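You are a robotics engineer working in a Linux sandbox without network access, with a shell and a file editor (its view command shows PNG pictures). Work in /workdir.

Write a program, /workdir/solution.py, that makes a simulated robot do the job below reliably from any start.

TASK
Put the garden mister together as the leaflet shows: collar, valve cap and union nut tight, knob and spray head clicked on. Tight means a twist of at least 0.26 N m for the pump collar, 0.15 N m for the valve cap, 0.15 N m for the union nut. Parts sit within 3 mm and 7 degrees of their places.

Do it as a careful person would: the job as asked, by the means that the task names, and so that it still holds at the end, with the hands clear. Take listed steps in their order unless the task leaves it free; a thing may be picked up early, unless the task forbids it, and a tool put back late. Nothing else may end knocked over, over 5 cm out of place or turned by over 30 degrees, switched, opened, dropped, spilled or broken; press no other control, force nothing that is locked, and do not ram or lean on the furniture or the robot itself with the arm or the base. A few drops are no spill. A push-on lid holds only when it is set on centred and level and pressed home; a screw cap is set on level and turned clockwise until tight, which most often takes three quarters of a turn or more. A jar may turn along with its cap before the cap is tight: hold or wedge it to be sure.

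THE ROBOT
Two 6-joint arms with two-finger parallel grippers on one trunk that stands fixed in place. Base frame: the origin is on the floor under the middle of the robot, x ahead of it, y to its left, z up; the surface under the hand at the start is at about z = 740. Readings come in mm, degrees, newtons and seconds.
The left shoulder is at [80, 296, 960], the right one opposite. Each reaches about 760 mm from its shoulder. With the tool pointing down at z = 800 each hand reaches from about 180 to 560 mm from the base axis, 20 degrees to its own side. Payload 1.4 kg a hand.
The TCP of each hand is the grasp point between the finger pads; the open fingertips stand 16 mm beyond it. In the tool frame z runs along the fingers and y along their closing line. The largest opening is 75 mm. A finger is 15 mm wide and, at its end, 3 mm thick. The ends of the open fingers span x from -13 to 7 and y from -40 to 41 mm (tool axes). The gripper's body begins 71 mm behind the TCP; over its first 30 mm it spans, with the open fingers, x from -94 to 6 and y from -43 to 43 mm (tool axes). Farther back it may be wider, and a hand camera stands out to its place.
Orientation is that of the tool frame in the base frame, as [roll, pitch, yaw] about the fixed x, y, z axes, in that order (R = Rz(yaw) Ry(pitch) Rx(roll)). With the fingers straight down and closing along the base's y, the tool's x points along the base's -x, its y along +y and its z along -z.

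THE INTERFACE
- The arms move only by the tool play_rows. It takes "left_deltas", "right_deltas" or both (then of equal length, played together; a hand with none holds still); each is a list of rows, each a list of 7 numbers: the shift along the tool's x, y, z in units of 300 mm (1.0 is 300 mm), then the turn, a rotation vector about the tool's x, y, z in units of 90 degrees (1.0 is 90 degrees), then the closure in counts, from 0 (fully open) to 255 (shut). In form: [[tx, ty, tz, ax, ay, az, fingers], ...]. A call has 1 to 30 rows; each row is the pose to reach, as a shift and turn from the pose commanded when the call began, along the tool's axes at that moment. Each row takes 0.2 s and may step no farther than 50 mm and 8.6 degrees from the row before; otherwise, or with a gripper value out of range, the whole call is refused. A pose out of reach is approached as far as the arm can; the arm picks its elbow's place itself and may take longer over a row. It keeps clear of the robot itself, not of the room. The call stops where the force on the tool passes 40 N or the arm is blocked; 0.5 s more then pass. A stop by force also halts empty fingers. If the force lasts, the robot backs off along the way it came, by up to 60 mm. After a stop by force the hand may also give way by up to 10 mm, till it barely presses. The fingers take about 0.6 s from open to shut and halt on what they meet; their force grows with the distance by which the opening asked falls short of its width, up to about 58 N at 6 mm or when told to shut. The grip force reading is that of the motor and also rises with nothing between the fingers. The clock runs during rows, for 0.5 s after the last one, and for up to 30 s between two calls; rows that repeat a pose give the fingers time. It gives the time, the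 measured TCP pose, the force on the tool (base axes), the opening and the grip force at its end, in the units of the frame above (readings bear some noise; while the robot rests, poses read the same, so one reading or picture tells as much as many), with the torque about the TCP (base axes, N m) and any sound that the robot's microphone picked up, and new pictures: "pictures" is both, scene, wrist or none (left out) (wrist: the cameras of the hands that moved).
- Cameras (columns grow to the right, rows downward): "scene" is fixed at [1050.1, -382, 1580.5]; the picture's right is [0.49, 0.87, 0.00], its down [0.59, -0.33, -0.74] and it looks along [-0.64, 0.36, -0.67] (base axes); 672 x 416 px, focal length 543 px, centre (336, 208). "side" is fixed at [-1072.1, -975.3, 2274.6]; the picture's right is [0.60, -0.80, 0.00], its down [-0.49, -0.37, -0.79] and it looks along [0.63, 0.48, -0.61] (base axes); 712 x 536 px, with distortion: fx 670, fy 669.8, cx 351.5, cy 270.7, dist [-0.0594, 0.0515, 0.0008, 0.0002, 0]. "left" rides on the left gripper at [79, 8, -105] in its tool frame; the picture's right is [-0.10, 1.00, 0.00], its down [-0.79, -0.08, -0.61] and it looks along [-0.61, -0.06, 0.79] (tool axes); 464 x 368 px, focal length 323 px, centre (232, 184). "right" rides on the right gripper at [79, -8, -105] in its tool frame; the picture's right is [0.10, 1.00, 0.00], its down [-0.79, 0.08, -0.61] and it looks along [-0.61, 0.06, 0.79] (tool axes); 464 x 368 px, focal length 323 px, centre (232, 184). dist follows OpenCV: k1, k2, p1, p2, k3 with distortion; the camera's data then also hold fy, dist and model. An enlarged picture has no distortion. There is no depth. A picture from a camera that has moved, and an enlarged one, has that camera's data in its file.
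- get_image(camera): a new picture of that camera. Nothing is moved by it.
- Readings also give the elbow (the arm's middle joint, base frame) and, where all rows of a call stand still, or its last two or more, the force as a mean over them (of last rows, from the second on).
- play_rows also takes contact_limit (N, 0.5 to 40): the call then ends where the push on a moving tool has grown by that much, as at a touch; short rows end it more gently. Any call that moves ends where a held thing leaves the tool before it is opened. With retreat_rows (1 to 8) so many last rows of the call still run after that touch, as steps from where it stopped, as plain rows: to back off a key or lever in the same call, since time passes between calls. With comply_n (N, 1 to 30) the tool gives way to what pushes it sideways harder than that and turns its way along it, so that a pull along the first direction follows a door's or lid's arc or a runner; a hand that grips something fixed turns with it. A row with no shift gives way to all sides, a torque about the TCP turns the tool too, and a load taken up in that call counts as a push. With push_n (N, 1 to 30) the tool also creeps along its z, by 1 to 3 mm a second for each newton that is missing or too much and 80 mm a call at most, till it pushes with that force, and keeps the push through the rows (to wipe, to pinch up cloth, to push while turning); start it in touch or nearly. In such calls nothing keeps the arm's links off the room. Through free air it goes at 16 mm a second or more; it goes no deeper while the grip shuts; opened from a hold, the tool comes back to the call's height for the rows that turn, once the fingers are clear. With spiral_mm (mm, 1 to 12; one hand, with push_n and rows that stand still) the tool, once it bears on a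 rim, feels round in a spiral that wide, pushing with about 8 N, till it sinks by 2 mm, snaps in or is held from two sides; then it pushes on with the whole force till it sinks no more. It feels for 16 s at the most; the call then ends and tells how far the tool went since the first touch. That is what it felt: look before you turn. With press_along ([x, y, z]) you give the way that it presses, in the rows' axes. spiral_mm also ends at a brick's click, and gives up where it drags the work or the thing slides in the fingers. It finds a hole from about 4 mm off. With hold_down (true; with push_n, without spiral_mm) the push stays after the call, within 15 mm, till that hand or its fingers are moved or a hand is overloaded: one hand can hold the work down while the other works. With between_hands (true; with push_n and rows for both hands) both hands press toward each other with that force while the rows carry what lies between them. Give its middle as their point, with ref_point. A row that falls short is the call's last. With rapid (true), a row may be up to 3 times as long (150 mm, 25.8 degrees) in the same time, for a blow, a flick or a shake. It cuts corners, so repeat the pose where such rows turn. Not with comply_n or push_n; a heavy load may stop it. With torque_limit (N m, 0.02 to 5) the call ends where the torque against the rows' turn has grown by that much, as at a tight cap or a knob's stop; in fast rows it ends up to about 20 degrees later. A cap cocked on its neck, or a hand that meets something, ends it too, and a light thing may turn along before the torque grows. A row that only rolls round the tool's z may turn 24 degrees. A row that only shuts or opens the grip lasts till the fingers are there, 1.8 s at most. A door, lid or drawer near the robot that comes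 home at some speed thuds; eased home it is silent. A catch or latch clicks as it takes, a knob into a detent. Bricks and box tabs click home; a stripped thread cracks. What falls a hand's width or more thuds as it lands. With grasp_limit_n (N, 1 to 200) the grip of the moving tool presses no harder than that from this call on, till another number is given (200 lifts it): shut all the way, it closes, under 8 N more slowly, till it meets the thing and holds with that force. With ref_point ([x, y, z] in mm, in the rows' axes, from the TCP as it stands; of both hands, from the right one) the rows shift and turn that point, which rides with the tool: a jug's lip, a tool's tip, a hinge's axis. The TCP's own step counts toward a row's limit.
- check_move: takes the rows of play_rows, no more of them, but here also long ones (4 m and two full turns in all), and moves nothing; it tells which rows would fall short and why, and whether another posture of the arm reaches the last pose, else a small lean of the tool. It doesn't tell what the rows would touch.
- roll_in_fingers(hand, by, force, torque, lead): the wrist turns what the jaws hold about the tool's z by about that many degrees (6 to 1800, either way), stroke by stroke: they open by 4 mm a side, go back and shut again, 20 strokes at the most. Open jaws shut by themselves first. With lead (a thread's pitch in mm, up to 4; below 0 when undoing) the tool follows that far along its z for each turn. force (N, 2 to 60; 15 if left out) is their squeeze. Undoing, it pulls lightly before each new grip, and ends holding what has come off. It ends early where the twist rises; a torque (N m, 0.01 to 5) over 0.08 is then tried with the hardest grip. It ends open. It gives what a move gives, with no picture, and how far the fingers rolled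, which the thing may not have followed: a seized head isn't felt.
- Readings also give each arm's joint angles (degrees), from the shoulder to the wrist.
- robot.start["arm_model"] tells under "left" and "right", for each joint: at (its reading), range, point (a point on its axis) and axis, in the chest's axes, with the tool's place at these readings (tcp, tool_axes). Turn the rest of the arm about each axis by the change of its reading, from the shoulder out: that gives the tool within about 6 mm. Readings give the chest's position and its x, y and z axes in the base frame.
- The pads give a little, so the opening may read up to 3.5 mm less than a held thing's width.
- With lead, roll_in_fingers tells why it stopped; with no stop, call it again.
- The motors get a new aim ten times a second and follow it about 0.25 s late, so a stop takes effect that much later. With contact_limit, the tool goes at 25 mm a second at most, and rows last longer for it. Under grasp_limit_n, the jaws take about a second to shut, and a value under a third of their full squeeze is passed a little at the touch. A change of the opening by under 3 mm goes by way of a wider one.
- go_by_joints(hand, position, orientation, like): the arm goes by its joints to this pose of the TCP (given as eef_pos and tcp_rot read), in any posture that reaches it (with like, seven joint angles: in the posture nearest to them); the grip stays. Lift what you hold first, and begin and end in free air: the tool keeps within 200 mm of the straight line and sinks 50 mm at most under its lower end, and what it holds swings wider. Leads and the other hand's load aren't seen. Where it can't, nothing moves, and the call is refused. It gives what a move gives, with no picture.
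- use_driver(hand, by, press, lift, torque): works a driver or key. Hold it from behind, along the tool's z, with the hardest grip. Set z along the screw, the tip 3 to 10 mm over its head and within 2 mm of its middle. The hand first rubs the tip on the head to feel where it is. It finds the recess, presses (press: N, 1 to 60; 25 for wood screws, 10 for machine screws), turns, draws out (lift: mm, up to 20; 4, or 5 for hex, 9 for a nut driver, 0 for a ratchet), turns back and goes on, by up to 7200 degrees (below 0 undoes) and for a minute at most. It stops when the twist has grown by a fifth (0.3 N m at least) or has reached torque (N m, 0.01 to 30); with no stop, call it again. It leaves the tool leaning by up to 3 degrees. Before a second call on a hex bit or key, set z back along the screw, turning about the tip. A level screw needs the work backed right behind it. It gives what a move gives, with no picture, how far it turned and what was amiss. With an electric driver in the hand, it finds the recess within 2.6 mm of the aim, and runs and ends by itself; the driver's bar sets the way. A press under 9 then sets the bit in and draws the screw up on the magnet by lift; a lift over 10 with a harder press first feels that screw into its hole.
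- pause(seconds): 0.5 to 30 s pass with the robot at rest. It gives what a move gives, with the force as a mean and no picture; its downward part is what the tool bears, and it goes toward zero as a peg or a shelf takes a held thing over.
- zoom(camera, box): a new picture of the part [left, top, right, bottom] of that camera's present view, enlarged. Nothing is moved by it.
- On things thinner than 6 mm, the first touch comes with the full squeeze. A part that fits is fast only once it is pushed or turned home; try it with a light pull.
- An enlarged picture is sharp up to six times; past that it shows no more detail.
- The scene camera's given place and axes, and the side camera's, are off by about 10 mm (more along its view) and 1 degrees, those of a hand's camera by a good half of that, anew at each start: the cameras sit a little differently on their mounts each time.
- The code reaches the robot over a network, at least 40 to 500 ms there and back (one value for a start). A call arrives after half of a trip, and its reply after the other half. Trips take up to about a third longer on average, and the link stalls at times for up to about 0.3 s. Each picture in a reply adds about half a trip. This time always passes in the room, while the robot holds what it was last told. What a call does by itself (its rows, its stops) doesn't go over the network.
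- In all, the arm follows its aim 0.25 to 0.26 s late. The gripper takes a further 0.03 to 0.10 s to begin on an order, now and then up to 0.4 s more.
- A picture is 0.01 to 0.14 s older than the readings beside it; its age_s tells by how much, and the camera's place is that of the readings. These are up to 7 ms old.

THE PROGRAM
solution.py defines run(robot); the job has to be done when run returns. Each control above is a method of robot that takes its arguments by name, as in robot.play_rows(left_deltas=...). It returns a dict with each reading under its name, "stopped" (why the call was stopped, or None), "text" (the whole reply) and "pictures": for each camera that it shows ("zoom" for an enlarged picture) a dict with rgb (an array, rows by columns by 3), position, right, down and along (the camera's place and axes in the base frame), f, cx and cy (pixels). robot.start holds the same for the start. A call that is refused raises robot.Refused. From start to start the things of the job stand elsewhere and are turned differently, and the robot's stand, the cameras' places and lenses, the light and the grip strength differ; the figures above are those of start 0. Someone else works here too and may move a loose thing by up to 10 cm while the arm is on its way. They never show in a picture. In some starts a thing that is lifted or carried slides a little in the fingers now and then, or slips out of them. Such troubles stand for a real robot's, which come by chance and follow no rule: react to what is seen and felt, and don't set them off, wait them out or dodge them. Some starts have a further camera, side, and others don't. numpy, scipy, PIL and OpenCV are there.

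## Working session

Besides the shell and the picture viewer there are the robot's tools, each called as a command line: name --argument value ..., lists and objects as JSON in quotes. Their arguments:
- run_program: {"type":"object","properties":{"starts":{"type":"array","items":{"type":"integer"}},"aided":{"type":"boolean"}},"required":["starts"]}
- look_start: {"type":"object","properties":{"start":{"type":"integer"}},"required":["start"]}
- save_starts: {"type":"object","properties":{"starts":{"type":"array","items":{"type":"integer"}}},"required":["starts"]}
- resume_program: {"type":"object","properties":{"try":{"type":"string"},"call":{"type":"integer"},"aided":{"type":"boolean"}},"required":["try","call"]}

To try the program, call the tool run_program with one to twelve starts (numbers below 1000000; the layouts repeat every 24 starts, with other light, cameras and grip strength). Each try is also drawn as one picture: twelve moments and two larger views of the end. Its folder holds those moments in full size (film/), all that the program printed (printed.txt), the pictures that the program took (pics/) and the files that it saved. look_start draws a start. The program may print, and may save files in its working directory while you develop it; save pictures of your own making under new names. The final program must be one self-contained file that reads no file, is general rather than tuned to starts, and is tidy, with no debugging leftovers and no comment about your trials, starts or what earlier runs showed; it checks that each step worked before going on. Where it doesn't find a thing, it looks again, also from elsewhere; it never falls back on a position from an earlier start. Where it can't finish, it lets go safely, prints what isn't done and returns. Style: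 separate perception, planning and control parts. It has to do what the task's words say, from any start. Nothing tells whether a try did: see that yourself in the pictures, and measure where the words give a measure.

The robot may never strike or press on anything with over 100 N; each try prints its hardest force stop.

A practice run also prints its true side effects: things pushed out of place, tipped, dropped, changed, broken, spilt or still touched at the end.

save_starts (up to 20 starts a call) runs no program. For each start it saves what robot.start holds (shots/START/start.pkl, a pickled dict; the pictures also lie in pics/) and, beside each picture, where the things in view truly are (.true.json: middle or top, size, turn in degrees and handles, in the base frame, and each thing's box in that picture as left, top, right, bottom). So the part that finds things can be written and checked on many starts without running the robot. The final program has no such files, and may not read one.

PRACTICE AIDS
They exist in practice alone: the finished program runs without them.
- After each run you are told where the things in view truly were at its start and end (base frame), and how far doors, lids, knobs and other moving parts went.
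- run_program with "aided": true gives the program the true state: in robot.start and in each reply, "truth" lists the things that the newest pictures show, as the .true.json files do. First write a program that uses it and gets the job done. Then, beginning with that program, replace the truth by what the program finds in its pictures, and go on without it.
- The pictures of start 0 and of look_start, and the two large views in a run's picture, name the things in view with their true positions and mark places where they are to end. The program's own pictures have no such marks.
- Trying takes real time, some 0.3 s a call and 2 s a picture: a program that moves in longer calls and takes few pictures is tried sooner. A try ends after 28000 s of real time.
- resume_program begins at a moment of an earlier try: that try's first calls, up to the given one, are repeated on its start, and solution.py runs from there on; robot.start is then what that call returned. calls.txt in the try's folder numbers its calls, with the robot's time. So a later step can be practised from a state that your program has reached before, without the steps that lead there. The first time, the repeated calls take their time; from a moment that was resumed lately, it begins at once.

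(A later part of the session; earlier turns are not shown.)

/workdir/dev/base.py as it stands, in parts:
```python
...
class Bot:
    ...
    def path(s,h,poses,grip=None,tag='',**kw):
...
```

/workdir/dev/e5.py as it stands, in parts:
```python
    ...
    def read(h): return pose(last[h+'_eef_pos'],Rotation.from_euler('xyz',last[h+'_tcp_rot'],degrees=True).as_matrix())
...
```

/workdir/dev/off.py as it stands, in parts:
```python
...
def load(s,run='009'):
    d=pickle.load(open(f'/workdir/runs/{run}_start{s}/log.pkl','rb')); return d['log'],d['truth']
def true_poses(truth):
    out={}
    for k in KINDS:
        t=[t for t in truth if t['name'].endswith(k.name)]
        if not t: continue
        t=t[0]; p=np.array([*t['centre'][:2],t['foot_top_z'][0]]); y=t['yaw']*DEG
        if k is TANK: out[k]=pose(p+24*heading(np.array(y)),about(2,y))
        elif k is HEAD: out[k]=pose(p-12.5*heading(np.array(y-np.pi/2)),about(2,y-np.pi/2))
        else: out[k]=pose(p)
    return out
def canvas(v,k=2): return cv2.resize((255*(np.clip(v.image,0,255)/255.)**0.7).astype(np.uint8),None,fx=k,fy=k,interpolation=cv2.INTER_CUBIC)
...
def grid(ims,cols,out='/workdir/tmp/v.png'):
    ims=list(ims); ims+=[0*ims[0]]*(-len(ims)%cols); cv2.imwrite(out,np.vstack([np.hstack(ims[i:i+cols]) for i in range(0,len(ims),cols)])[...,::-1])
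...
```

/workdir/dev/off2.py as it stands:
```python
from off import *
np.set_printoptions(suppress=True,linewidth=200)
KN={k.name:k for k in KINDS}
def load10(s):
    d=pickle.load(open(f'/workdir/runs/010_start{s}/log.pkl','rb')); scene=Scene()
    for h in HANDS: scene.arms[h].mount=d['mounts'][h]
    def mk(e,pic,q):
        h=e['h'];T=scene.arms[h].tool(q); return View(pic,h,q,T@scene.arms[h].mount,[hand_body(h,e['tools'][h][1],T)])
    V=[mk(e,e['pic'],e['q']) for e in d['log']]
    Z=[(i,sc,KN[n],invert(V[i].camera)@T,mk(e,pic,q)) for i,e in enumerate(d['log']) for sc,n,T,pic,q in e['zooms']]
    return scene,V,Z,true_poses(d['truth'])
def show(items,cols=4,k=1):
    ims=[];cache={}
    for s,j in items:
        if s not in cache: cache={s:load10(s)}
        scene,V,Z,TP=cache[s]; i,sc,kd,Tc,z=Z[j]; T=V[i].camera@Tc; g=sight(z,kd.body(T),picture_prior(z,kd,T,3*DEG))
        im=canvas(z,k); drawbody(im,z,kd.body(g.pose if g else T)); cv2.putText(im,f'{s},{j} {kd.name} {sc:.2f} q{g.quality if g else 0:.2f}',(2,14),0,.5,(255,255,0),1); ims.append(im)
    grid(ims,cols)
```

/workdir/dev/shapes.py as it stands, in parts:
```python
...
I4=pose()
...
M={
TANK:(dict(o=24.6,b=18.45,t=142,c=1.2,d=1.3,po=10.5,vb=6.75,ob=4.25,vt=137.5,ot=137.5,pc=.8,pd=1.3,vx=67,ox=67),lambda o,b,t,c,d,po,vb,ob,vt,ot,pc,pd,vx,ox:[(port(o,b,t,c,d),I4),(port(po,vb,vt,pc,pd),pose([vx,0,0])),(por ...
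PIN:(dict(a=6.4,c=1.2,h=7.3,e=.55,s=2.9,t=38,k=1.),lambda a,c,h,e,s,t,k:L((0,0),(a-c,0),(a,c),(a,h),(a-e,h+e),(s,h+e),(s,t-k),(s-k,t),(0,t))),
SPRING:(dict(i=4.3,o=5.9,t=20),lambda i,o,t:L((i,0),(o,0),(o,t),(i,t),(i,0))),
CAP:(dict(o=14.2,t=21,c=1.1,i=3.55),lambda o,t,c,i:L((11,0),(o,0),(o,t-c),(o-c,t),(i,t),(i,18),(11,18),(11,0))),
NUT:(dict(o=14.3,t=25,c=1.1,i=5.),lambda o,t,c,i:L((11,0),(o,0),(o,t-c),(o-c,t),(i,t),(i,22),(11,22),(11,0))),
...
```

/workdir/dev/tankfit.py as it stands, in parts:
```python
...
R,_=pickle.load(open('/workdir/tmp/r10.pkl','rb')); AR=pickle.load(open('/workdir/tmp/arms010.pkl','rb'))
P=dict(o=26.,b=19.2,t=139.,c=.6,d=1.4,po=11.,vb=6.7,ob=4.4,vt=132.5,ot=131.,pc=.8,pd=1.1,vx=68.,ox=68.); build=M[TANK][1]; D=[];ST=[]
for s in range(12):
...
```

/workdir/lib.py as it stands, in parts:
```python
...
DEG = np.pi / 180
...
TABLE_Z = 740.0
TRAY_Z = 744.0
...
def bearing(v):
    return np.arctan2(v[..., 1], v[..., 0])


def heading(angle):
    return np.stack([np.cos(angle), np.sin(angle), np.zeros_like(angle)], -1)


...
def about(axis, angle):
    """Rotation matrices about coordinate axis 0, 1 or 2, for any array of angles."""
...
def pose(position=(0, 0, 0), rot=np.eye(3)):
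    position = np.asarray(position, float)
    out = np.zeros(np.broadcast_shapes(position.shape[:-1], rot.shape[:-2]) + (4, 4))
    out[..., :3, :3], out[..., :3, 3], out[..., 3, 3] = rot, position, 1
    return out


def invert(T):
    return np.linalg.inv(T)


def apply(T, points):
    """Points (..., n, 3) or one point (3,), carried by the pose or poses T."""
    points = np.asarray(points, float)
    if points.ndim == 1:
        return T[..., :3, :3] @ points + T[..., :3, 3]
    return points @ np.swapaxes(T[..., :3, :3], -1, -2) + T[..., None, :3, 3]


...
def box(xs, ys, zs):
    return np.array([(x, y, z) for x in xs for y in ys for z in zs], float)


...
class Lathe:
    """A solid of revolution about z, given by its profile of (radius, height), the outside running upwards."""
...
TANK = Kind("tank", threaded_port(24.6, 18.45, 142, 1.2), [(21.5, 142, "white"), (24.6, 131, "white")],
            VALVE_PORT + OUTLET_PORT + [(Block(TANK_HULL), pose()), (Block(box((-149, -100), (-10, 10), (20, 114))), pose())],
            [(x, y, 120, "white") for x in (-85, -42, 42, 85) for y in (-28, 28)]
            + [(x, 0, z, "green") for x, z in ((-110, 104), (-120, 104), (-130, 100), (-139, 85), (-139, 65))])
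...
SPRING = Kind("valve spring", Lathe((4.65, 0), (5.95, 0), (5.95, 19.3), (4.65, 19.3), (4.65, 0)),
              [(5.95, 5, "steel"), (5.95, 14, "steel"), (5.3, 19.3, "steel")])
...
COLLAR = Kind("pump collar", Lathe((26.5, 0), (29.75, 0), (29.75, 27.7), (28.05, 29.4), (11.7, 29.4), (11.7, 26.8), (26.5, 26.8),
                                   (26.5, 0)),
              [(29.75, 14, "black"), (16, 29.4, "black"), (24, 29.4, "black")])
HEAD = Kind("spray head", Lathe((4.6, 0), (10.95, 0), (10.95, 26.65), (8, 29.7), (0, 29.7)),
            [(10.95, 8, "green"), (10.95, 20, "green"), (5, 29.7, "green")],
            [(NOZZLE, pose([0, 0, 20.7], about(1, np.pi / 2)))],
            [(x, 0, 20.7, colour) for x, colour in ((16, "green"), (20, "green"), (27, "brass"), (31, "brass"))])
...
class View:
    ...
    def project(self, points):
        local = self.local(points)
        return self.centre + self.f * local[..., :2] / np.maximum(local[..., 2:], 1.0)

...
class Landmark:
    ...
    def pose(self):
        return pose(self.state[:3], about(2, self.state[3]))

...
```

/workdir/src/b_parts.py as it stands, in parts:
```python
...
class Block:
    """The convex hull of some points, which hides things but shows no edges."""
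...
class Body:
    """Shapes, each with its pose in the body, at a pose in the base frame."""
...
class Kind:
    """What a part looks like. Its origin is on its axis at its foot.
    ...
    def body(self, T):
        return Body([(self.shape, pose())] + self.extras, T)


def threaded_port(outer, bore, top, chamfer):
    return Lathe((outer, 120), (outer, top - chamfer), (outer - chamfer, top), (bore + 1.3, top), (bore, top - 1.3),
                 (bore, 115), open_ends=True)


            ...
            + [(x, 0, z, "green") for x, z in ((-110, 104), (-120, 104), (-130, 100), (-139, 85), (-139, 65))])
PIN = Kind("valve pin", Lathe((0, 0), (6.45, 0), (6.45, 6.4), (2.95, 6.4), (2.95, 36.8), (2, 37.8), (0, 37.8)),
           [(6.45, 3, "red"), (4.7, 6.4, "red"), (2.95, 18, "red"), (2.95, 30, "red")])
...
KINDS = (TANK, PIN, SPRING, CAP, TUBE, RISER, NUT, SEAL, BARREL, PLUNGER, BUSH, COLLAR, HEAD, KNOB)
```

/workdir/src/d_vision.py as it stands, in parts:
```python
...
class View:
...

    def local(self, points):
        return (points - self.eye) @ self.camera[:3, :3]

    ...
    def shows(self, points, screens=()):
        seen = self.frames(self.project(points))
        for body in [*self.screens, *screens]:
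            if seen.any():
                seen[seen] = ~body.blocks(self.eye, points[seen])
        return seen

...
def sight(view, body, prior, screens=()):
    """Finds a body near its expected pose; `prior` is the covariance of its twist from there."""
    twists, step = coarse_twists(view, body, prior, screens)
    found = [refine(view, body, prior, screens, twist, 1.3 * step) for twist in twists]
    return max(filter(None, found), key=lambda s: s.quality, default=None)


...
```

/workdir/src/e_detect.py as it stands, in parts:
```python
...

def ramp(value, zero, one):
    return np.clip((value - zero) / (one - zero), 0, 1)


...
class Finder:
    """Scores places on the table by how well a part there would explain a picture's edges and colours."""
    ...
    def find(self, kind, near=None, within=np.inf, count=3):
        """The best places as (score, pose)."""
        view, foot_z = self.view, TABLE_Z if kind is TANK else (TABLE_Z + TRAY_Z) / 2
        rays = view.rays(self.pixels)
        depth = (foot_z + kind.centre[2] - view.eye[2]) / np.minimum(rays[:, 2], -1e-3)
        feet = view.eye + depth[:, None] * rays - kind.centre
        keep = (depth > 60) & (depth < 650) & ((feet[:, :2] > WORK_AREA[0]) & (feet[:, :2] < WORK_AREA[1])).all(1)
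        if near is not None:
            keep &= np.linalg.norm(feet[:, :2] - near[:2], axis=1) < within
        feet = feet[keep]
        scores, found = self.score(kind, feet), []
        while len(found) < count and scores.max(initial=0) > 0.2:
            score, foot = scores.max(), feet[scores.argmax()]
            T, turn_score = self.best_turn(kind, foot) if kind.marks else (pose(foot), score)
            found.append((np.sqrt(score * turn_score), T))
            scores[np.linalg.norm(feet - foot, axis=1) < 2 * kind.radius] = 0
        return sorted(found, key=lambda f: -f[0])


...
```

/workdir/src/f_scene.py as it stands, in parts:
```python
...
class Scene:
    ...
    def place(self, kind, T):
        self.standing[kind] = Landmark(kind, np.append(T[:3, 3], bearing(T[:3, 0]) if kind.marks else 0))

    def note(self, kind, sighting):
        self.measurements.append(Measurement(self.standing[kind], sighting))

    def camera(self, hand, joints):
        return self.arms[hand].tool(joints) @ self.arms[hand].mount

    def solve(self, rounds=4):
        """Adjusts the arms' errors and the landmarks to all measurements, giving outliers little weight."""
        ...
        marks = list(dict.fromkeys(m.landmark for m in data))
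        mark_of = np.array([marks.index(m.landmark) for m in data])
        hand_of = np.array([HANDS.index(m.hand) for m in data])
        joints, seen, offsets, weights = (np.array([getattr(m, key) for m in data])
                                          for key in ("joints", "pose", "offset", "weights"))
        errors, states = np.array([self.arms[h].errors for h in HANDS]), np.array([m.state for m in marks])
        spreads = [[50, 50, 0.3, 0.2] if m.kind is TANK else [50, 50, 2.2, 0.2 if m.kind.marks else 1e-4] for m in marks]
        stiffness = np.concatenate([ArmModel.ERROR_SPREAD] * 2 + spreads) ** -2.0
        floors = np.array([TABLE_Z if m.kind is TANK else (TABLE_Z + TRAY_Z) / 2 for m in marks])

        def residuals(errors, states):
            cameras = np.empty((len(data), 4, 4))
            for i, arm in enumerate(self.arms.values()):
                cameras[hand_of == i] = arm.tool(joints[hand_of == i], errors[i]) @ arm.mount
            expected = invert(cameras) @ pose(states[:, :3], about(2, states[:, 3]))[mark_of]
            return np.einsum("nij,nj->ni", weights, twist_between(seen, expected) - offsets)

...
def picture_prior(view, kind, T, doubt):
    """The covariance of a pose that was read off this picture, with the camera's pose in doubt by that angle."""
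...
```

View /workdir/tmp/v.png

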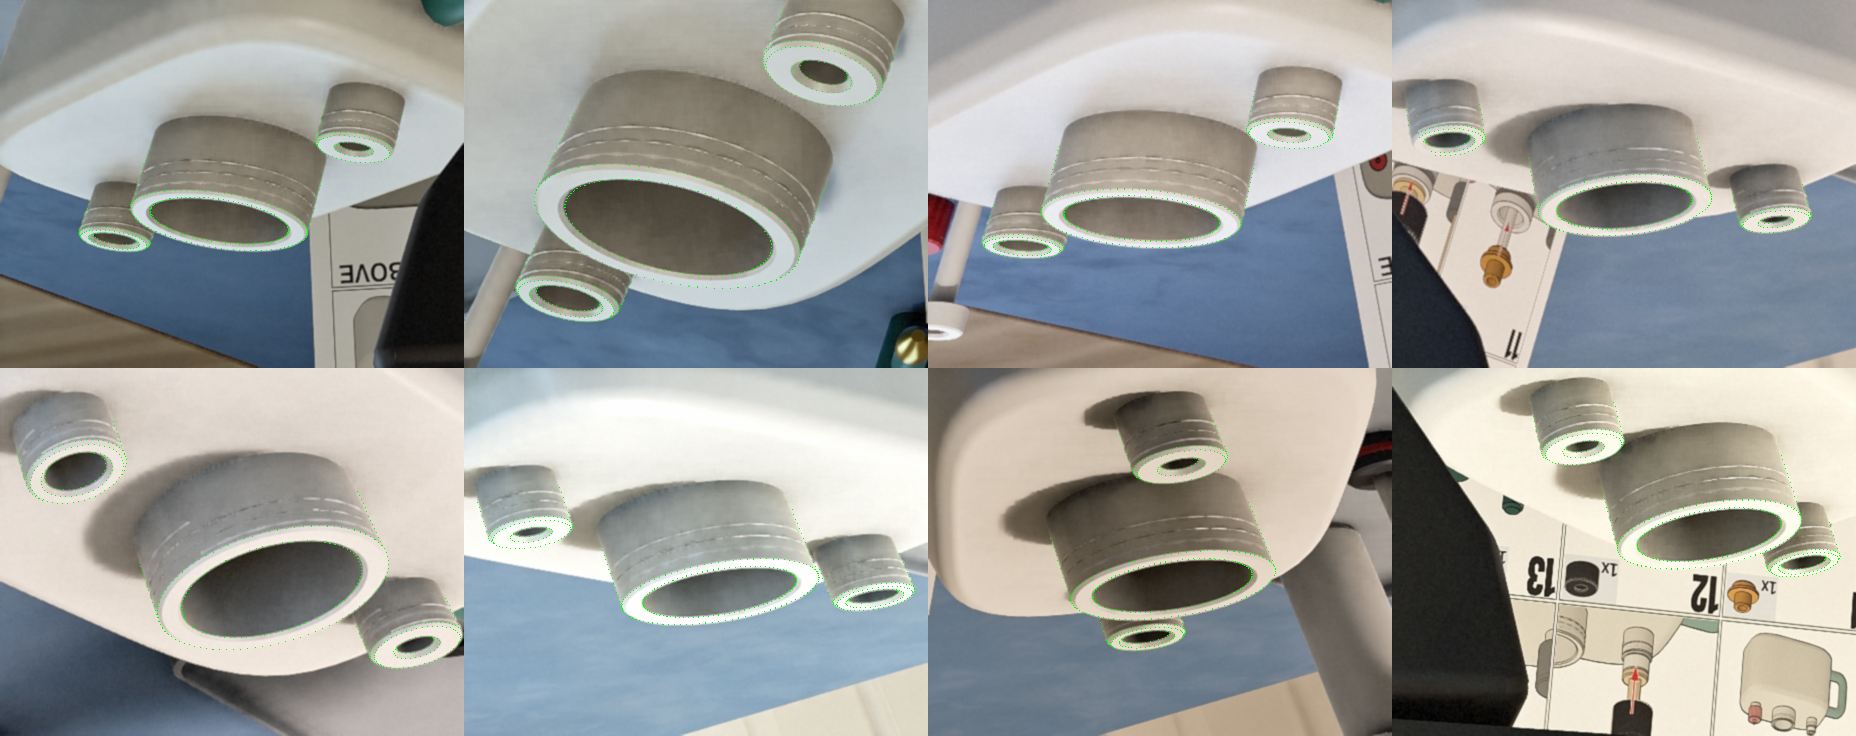

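```bash
cd /workdir && python3 - <<'E'
import pickle
d=pickle.load(open('runs/010_start0/log.pkl','rb'))
for t in d['truth']: print(t['name'],t['size'],t['foot_top_z'])
E
python3 - <<'E'
s=open('/workdir/dev/tankfit.py').read()
s=s.replace("P=dict(o=26.,b=19.2,t=139.,c=.6,d=1.4,po=11.,vb=6.7,ob=4.4,vt=132.5,ot=131.,pc=.8,pd=1.1,vx=68.,ox=68.); build=M[TANK][1];","""P=dict(o=26.1,b=20.2,t=140.,c=1.,po=11.,vb=6.7,ob=4.4,vt=132.5,pc=.8,pd=1.1,vx=67.7,z=115.)
def build(o,b,t,c,po,vb,ob,vt,pc,pd,vx,z):
    pt=lambda b:Lathe((po+.01,z-.01),(po,z),(po,vt-pc),(po-pc,vt),(b+pd,vt),(b,vt-pd),(b,110),open_ends=True)
    return [(Lathe((o+.01,z-.01),(o,z),(o,t-c),(o-c,t),(b,t),(b,110),open_ends=True),I4),(pt(vb),pose([vx,0,0])),(pt(ob),pose([-vx,0,0]))]
""").replace("\n D=[]","\nD=[]")
open('/workdir/dev/tankfit.py','w').write(s)
E
rm -f tmp/v.png; cd dev; time python3 tankfit.py
```

```text
garden mister tank [248.0, 116.0, 142.0] [740.0, 882.0]
neck seal [50.0, 50.0, 9.0] [744.0, 753.0]
pump barrel [50.0, 50.0, 100.0] [744.0, 844.0]
pump plunger [30.0, 30.0, 135.0] [744.0, 879.0]
guide bush [39.0, 39.0, 24.0] [740.0, 764.0]
valve pin [13.0, 13.0, 38.0] [744.0, 782.0]
valve spring [12.0, 12.0, 20.0] [744.0, 764.0]
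dip tube [19.0, 19.0, 117.0] [744.0, 861.0]
riser pipe [19.0, 19.0, 74.0] [740.0, 814.0]
pump collar [58.0, 58.0, 30.0] [744.0, 774.0]
pump knob [40.0, 40.0, 30.0] [744.0, 774.0]
valve cap [28.0, 28.0, 21.0] [740.0, 761.0]
union nut [28.0, 28.0, 25.0] [744.0, 769.0]
spray head [22.0, 47.0, 30.0] [744.0, 774.0]
parts tray [260.0, 330.0, 13.0] [740.0, 753.0]
parts tray [260.0, 330.0, 34.0] [740.0, 774.0]
54 0.58 o=25.93 b=20.38 t=140.06 c=0.55 po=10.94 vb=6.81 ob=4.37 vt=132.40 pc=0.63 pd=0.90 vx=67.67 z=115.63
54 0.61 o=25.89 b=20.40 t=139.99 c=0.34 po=10.94 vb=6.78 ob=4.39 vt=132.32 pc=0.61 pd=0.98 vx=67.69 z=116.05
54 0.65 o=25.92 b=20.34 t=139.88 c=0.26 po=10.98 vb=6.74 ob=4.40 vt=132.30 pc=0.70 pd=1.08 vx=67.70 z=116.31
54 0.66 o=25.97 b=20.26 t=139.76 c=0.10 po=11.00 vb=6.72 ob=4.41 vt=132.32 pc=0.77 pd=1.10 vx=67.69 z=116.36
54 0.68 o=25.99 b=20.23 t=139.71 c=0.01 po=11.00 vb=6.72 ob=4.41 vt=132.36 pc=0.78 pd=1.11 vx=67.68 z=116.40
54 0.68 o=26.01 b=20.21 t=139.77 c=-0.05 po=11.00 vb=6.71 ob=4.41 vt=132.41 pc=0.79 pd=1.12 vx=67.62 z=116.46
[[ 3.1  1.9  1.6  0.9  0.8  2.3  2.   2.9  2.1  2.6  1.8  0.5]
 [-1.3  0.1 -0.4 -0.4  0.4 -0.5  1.   0.3 -0.8 -0.5  0.6  0.5]
 [ 0.   0.   0.   0.   0.   0.   0.   0.   0.   0.   0.   0. ]
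 [-0.2 -0.4  0.3 -0.   0.5 -0.1 -0.5 -0.1  0.2 -0.4 -0.1  0.4]]
real	0m50.789s
user	1m2.015s
sys	0m0.979s
```

```bash
cd /workdir && python3 - <<'E'
import cv2
im=cv2.imread('tmp/v.png'); cv2.imwrite('tmp/v2.png',cv2.resize(im[0:368,464:928],None,fx=3,fy=3,interpolation=cv2.INTER_CUBIC))
E
```

```text
(no output)
```

View /workdir/tmp/v2.png

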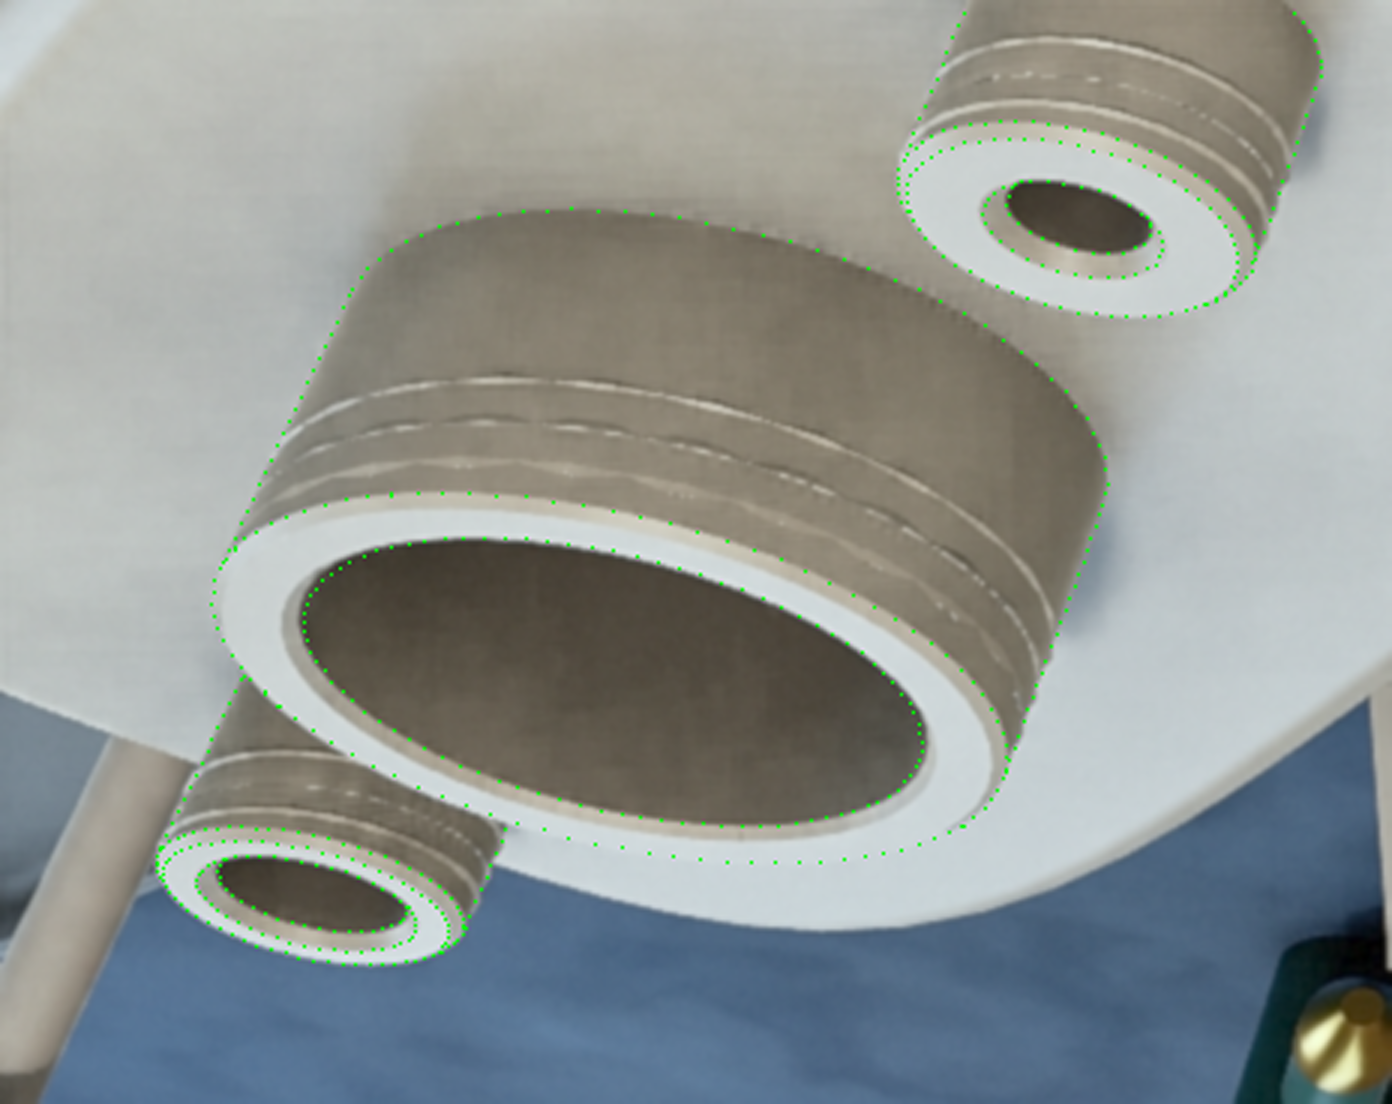

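```bash
cd /workdir && python3 - <<'E'
s=open('src/b_parts.py').read()
a=s.index('def threaded_port'); b=s.index('PIN = Kind(')
s=s[:a]+'''def threaded_port(outer, bore, top):
    return Lathe((outer, 117), (outer, TANK_TOP), (outer, top - 0.85), (outer - 0.85, top), (bore + 1.1, top),
                 (bore, top - 1.1), (bore, 110), open_ends=True)


TANK_TOP, VALVE, NECK, OUTLET = 118.0, 67.0, 0.0, -67.0
PORTS = {VALVE: threaded_port(10.9, 6.66, 133.8), NECK: threaded_port(25.8, 20.05, 142), OUTLET: threaded_port(10.9, 4.37, 133.8)}
TANK_HULL = [(sx * x, sy * y, z) for sx in (-1, 1) for sy in (-1, 1) for z, inset in ((0, 0), (106, 0), (TANK_TOP - 0.5, 12))
             for x, y in ((98 - inset, 30), (92 - inset, 50 - inset), (70, 58 - inset))]
NOZZLE = Lathe((5.95, 10), (5.95, 24), (6.45, 24), (6.45, 30), (2.4, 36), (0, 36), open_ends=True)

TANK = Kind("tank", PORTS[NECK], [(23, 142, "white"), (25.8, 131, "white")],
            [(PORTS[x], pose([x, 0, 0])) for x in (VALVE, OUTLET)]
            + [(Block(TANK_HULL), pose()), (Block(box((-150, -98), (-10, 10), (20, 114))), pose())],
            [(x, y, TANK_TOP, "white") for x in (-82, -42, 42, 82) for y in (-28, 28)]
            + [(x, 0, z, "green") for x, z in ((-110, 104), (-120, 104), (-130, 100), (-139, 85), (-139, 65))])
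'''+s[b:]
open('src/b_parts.py','w').write(s)
s=open('dev/off.py').read().replace('p+24*heading','p+26*heading'); open('dev/off.py','w').write(s)
E
cat >> src/f_scene.py <<'E'
class Hint:
    """A place where one picture suggests a part. It follows the picture's camera when that is corrected."""

    def __init__(self, kind, score, view, T):
        self.kind, self.score, self.view, self.local = kind, score, view, invert(view.camera) @ T

    @property
    def pose(self):
        kind, eye, T = self.kind, self.view.eye, self.view.camera @ self.local
        ray = apply(T, kind.centre) - eye
        centre = eye + ray * (foot_level(kind) + kind.centre[2] - eye[2]) / ray[2]
        return pose(centre - kind.centre, about(2, bearing(T[:3, 0]) if kind.marks else 0))


def hints_in(finder, kinds):
    return [Hint(kind, score, finder.view, T) for kind in kinds for score, T in finder.find(kind) if score > 0.3]


def agreed_places(hints, views, radius, taken=()):
    """For each kind, the evidence for its best place and the hints that agree on it. No two parts share a place."""
    options, places, bodies = [], {}, list(taken)
    feet = np.array([hint.pose[:3, 3] for hint in hints])
    for hint, foot in zip(hints, feet):
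        near = [h for h, other in zip(hints, feet) if h.kind is hint.kind and np.linalg.norm(other - foot) < radius]
        group = list({h.view: h for h in sorted(near, key=lambda h: h.score)}.values())
        silent = [v for v in views if v not in [h.view for h in group] and np.linalg.norm(v.eye - foot) < 450
                  and v.shows(foot + hint.kind.centre + radius * heading(np.arange(4) * np.pi / 2)).all()]
        options.append((sum(h.score - 0.3 for h in group) - 0.06 * len(silent) + 0.01 * hint.score, hint, group))
    for evidence, hint, group in sorted(options, key=lambda option: -option[0]):
        middle = hint.pose[:3, 3] + hint.kind.centre
        if hint.kind not in places and all(np.linalg.norm((apply(T, kind.cloud) - middle)[:, :2], axis=1).min() > 7
                                           for kind, T in bodies):
            places[hint.kind] = evidence, group
            bodies.append((hint.kind, hint.pose))
    return places


def build_map(scene, finders, hints):
    """Places all parts and calibrates the arms on them. Returns the evidence for each part."""
    views = [finder.view for finder in finders]
    for radius, doubt in ((45, 3 * DEG), (20, 1 * DEG), (10, 0.5 * DEG)):
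        places = agreed_places(hints, views, radius)
        scene.standing, scene.measurements = {}, []
        for kind, (_, group) in places.items():
            scene.place(kind, group[-1].pose)
            for hint in group:
                seen = sight(hint.view, kind.body(hint.pose), picture_prior(hint.view, kind, hint.pose, doubt))
                if seen and seen.quality > 0.4:
                    scene.note(kind, seen)
        scene.solve(10)
        for view in views:
            view.move_to(scene.camera(view.hand, view.joints))
    return {kind: evidence for kind, (evidence, _) in places.items()}


E
python3 - <<'E'
s=open('/workdir/src/e_detect.py').read()
s=s.replace('view, foot_z = self.view, TABLE_Z if kind is TANK else (TABLE_Z + TRAY_Z) / 2','view, foot_z = self.view, foot_level(kind)')
s=s.replace('def ramp(','''def foot_level(kind):
    """The tank stands on the table, a loose part either there or in a tray."""
    return TABLE_Z if kind is TANK else (TABLE_Z + TRAY_Z) / 2


def ramp(''',1)
open('/workdir/src/e_detect.py','w').write(s)
s=open('/workdir/src/f_scene.py').read()
s=s.replace('[TABLE_Z if m.kind is TANK else (TABLE_Z + TRAY_Z) / 2 for m in marks]','[foot_level(m.kind) for m in marks]')
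open('/workdir/src/f_scene.py','w').write(s)
s=open('/workdir/src/d_vision.py').read()
s=s.replace('''    def local(self, points):''','''    def move_to(self, camera):
        """Corrects the camera's pose; the hands in the picture go along."""
        change = camera @ invert(self.camera)
        self.camera, self.screens = camera, [Body(body.pieces, change @ body.pose) for body in self.screens]

    def local(self, points):''',1)
open('/workdir/src/d_vision.py','w').write(s)
E
./build.sh; cat > tmp/t9.py <<'E'
import sys; sys.path.insert(0,'/workdir/dev')
from off2 import *
for s in map(int,sys.argv[1:]):
    scene,V,Z,TP=load10(s); t=time.time(); F=[Finder(v) for v in V]; H=[h for f in F for h in hints_in(f,KINDS)]; t1=time.time()-t
    ev=build_map(scene,F,H); t2=time.time()-t
    E=np.array([scene.standing[k].state[:3]-TP[k][:3,3] if k in ev else [99,99,99] for k in KINDS]); m=np.median(E,0); m[2]=0
    print(s,f'{t1:.0f}s {t2:.0f}s',len(H),len(scene.measurements),m.round(0),' '.join(f'{k.name.split()[-1]}:{ev.get(k,0):.1f}/{np.linalg.norm(e-m):.0f}' for k,e in zip(KINDS,E)),flush=True)
    pickle.dump({h:a.errors for h,a in scene.arms.items()},open(f'/workdir/tmp/err{s}.pkl','wb'))
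E
export OMP_NUM_THREADS=1; (python3 tmp/t9.py 0 1 2 3 4 5 > tmp/a.txt & python3 tmp/t9.py 6 7 8 9 10 11 > tmp/b.txt; wait); cat tmp/a.txt tmp/b.txt
```

```text
0 24s 29s 288 52 [2. 3. 0.] tank:0.6/2 pin:0.7/1 spring:0.7/653 cap:0.6/4 tube:0.9/6 pipe:0.3/7 nut:1.6/5 seal:1.4/3 barrel:1.7/5 plunger:1.4/5 bush:0.6/11 collar:0.4/3 head:1.8/4 knob:1.0/3
1 22s 27s 265 54 [-13.  -1.   0.] tank:2.5/1 pin:1.2/1 spring:1.3/2 cap:1.5/1 tube:0.6/4 pipe:0.9/1 nut:1.9/4 seal:1.5/2 barrel:1.0/1 plunger:0.6/3 bush:1.7/2 collar:0.3/2 head:0.8/6 knob:0.2/3
2 21s 25s 294 51 [ 9. -2.  0.] tank:1.5/0 pin:0.5/1 spring:0.8/2 cap:1.6/2 tube:1.7/2 pipe:1.1/1 nut:1.4/2 seal:1.6/3 barrel:1.0/4 plunger:0.4/3 bush:0.7/2 collar:0.4/2 head:1.5/3 knob:0.6/3
3 21s 26s 270 49 [-16.   1.   0.] tank:2.0/2 pin:0.7/2 spring:1.1/5 cap:1.0/5 tube:0.8/6 pipe:1.0/4 nut:0.6/2 seal:1.7/2 barrel:0.6/4 plunger:1.3/3 bush:0.5/2 collar:0.1/1 head:1.4/4 knob:0.9/3
4 21s 25s 277 49 [1. 1. 0.] tank:0.6/3 pin:1.3/3 spring:0.9/2 cap:0.8/5 tube:0.8/4 pipe:1.7/4 nut:1.6/5 seal:0.9/3 barrel:2.0/3 plunger:1.1/2 bush:0.6/2 collar:0.2/2 head:1.2/4 knob:0.8/2
5 21s 25s 284 55 [-11.   2.   0.] tank:1.6/1 pin:1.3/4 spring:0.8/3 cap:1.4/1 tube:1.3/3 pipe:0.9/2 nut:2.7/3 seal:0.7/2 barrel:1.3/1 plunger:1.4/1 bush:0.5/2 collar:1.0/2 head:1.4/3 knob:1.1/2
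6 21s 26s 285 56 [-4.  4.  0.] tank:1.9/2 pin:1.5/3 spring:1.1/2 cap:1.7/2 tube:0.4/6 pipe:0.9/1 nut:1.1/2 seal:1.8/1 barrel:1.8/3 plunger:0.6/2 bush:1.1/2 collar:0.2/3 head:2.7/2 knob:1.3/2
7 20s 24s 282 47 [13.  2.  0.] tank:1.4/4 pin:0.8/1 spring:1.0/1 cap:1.7/2 tube:0.9/4 pipe:0.3/3 nut:1.7/2 seal:0.6/3 barrel:0.9/3 plunger:0.5/4 bush:1.1/2 collar:0.6/1 head:2.5/2 knob:1.1/2
8 22s 26s 265 44 [ 2. -0.  0.] tank:0.5/5 pin:0.7/8 spring:0.5/5 cap:1.1/6 tube:1.5/6 pipe:0.4/2 nut:0.7/2 seal:1.1/2 barrel:1.7/1 plunger:0.7/2 bush:1.4/1 collar:0.4/2 head:0.5/276 knob:0.9/2
9 21s 26s 276 49 [-5.  4.  0.] tank:1.8/1 pin:0.5/3 spring:1.3/2 cap:1.7/2 tube:0.9/1 pipe:1.6/4 nut:1.0/1 seal:0.4/13 barrel:1.3/1 plunger:1.3/3 bush:0.7/2 collar:0.7/2 head:0.9/4 knob:0.9/6
10 19s 24s 298 61 [ 1. -3.  0.] tank:1.0/1 pin:0.8/1 spring:1.0/3 cap:1.4/1 tube:1.2/1 pipe:0.7/1 nut:1.1/2 seal:2.3/3 barrel:2.4/1 plunger:1.5/1 bush:2.4/3 collar:0.5/2 head:1.6/2 knob:0.7/3
11 20s 25s 291 52 [-1.  1.  0.] tank:1.2/3 pin:0.5/3 spring:0.9/1 cap:1.2/3 tube:1.4/1 pipe:0.4/2 nut:2.1/3 seal:1.5/3 barrel:1.5/4 plunger:1.3/4 bush:0.8/1 collar:0.5/4 head:1.6/3 knob:0.6/5
```

```bash
cd /workdir && cat > tmp/t10.py <<'E'
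import sys; sys.path.insert(0,'/workdir/dev')
from off2 import *
ims=[]
for s,k in ((0,SPRING),(8,HEAD),(3,COLLAR),(0,TANK)):
    scene,V,Z,TP=load10(s); F=[Finder(v) for v in V]; H=[h for f in F for h in hints_in(f,KINDS)]; build_map(scene,F,H)
    hs=sorted([h for h in H if h.kind is k],key=lambda h:-h.score)
    print(s,k.name,TP[k][:3,3].round(),[(round(h.score,2),*h.pose[:2,3].round().astype(int).tolist()) for h in hs[:9]])
    true=[v for v in V if v.shows(apply(TP[k],k.centre)[None]).all()]
    for v,T in [(h.view,h.pose) for h in hs[:2]]+[(v,TP[k]) for v in (true+V)[:2]]:
        im=canvas(v,1); cv2.circle(im,tuple(v.project(apply(T,k.centre)).astype(int).tolist()),35,(255,255,0),1); ims.append(im[::1,::1])
grid(ims,4)
E
rm -f tmp/v.png; python3 tmp/t10.py
```

```text
0 valve spring [ 337. -287.  744.] [(np.float64(0.63), 340, -284), (np.float64(0.59), 340, -284), (np.float64(0.53), 792, 186), (np.float64(0.53), 483, -163), (np.float64(0.51), 788, 188), (np.float64(0.48), 783, 191), (np.float64(0.45), 459, -276), (np.float64(0.44), 479, -202), (np.float64(0.43), 479, -164)]
8 spray head [280. -71. 740.] [(np.float64(0.68), 279, -69), (np.float64(0.53), 536, -42), (np.float64(0.52), 281, -88), (np.float64(0.51), 568, 10), (np.float64(0.5), 515, 74), (np.float64(0.5), 517, 74), (np.float64(0.49), 588, -57), (np.float64(0.49), 515, 52), (np.float64(0.47), 599, 5)]
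3 pump collar [364. 378. 744.] [(np.float64(0.5), 332, 249), (np.float64(0.46), 349, 379), (np.float64(0.41), 326, 246), (np.float64(0.4), 344, 179), (np.float64(0.39), 353, 360), (np.float64(0.39), 533, -84), (np.float64(0.38), 343, 245), (np.float64(0.37), 786, 88), (np.float64(0.35), 752, -114)]
0 tank [462. 171. 740.] [(np.float64(0.67), 463, 172), (np.float64(0.62), 403, 156), (np.float64(0.62), 432, 206), (np.float64(0.61), 577, 399), (np.float64(0.6), 333, 115), (np.float64(0.59), 380, 106), (np.float64(0.57), 523, 441), (np.float64(0.57), 552, 455), (np.float64(0.57), 651, 161)]
```

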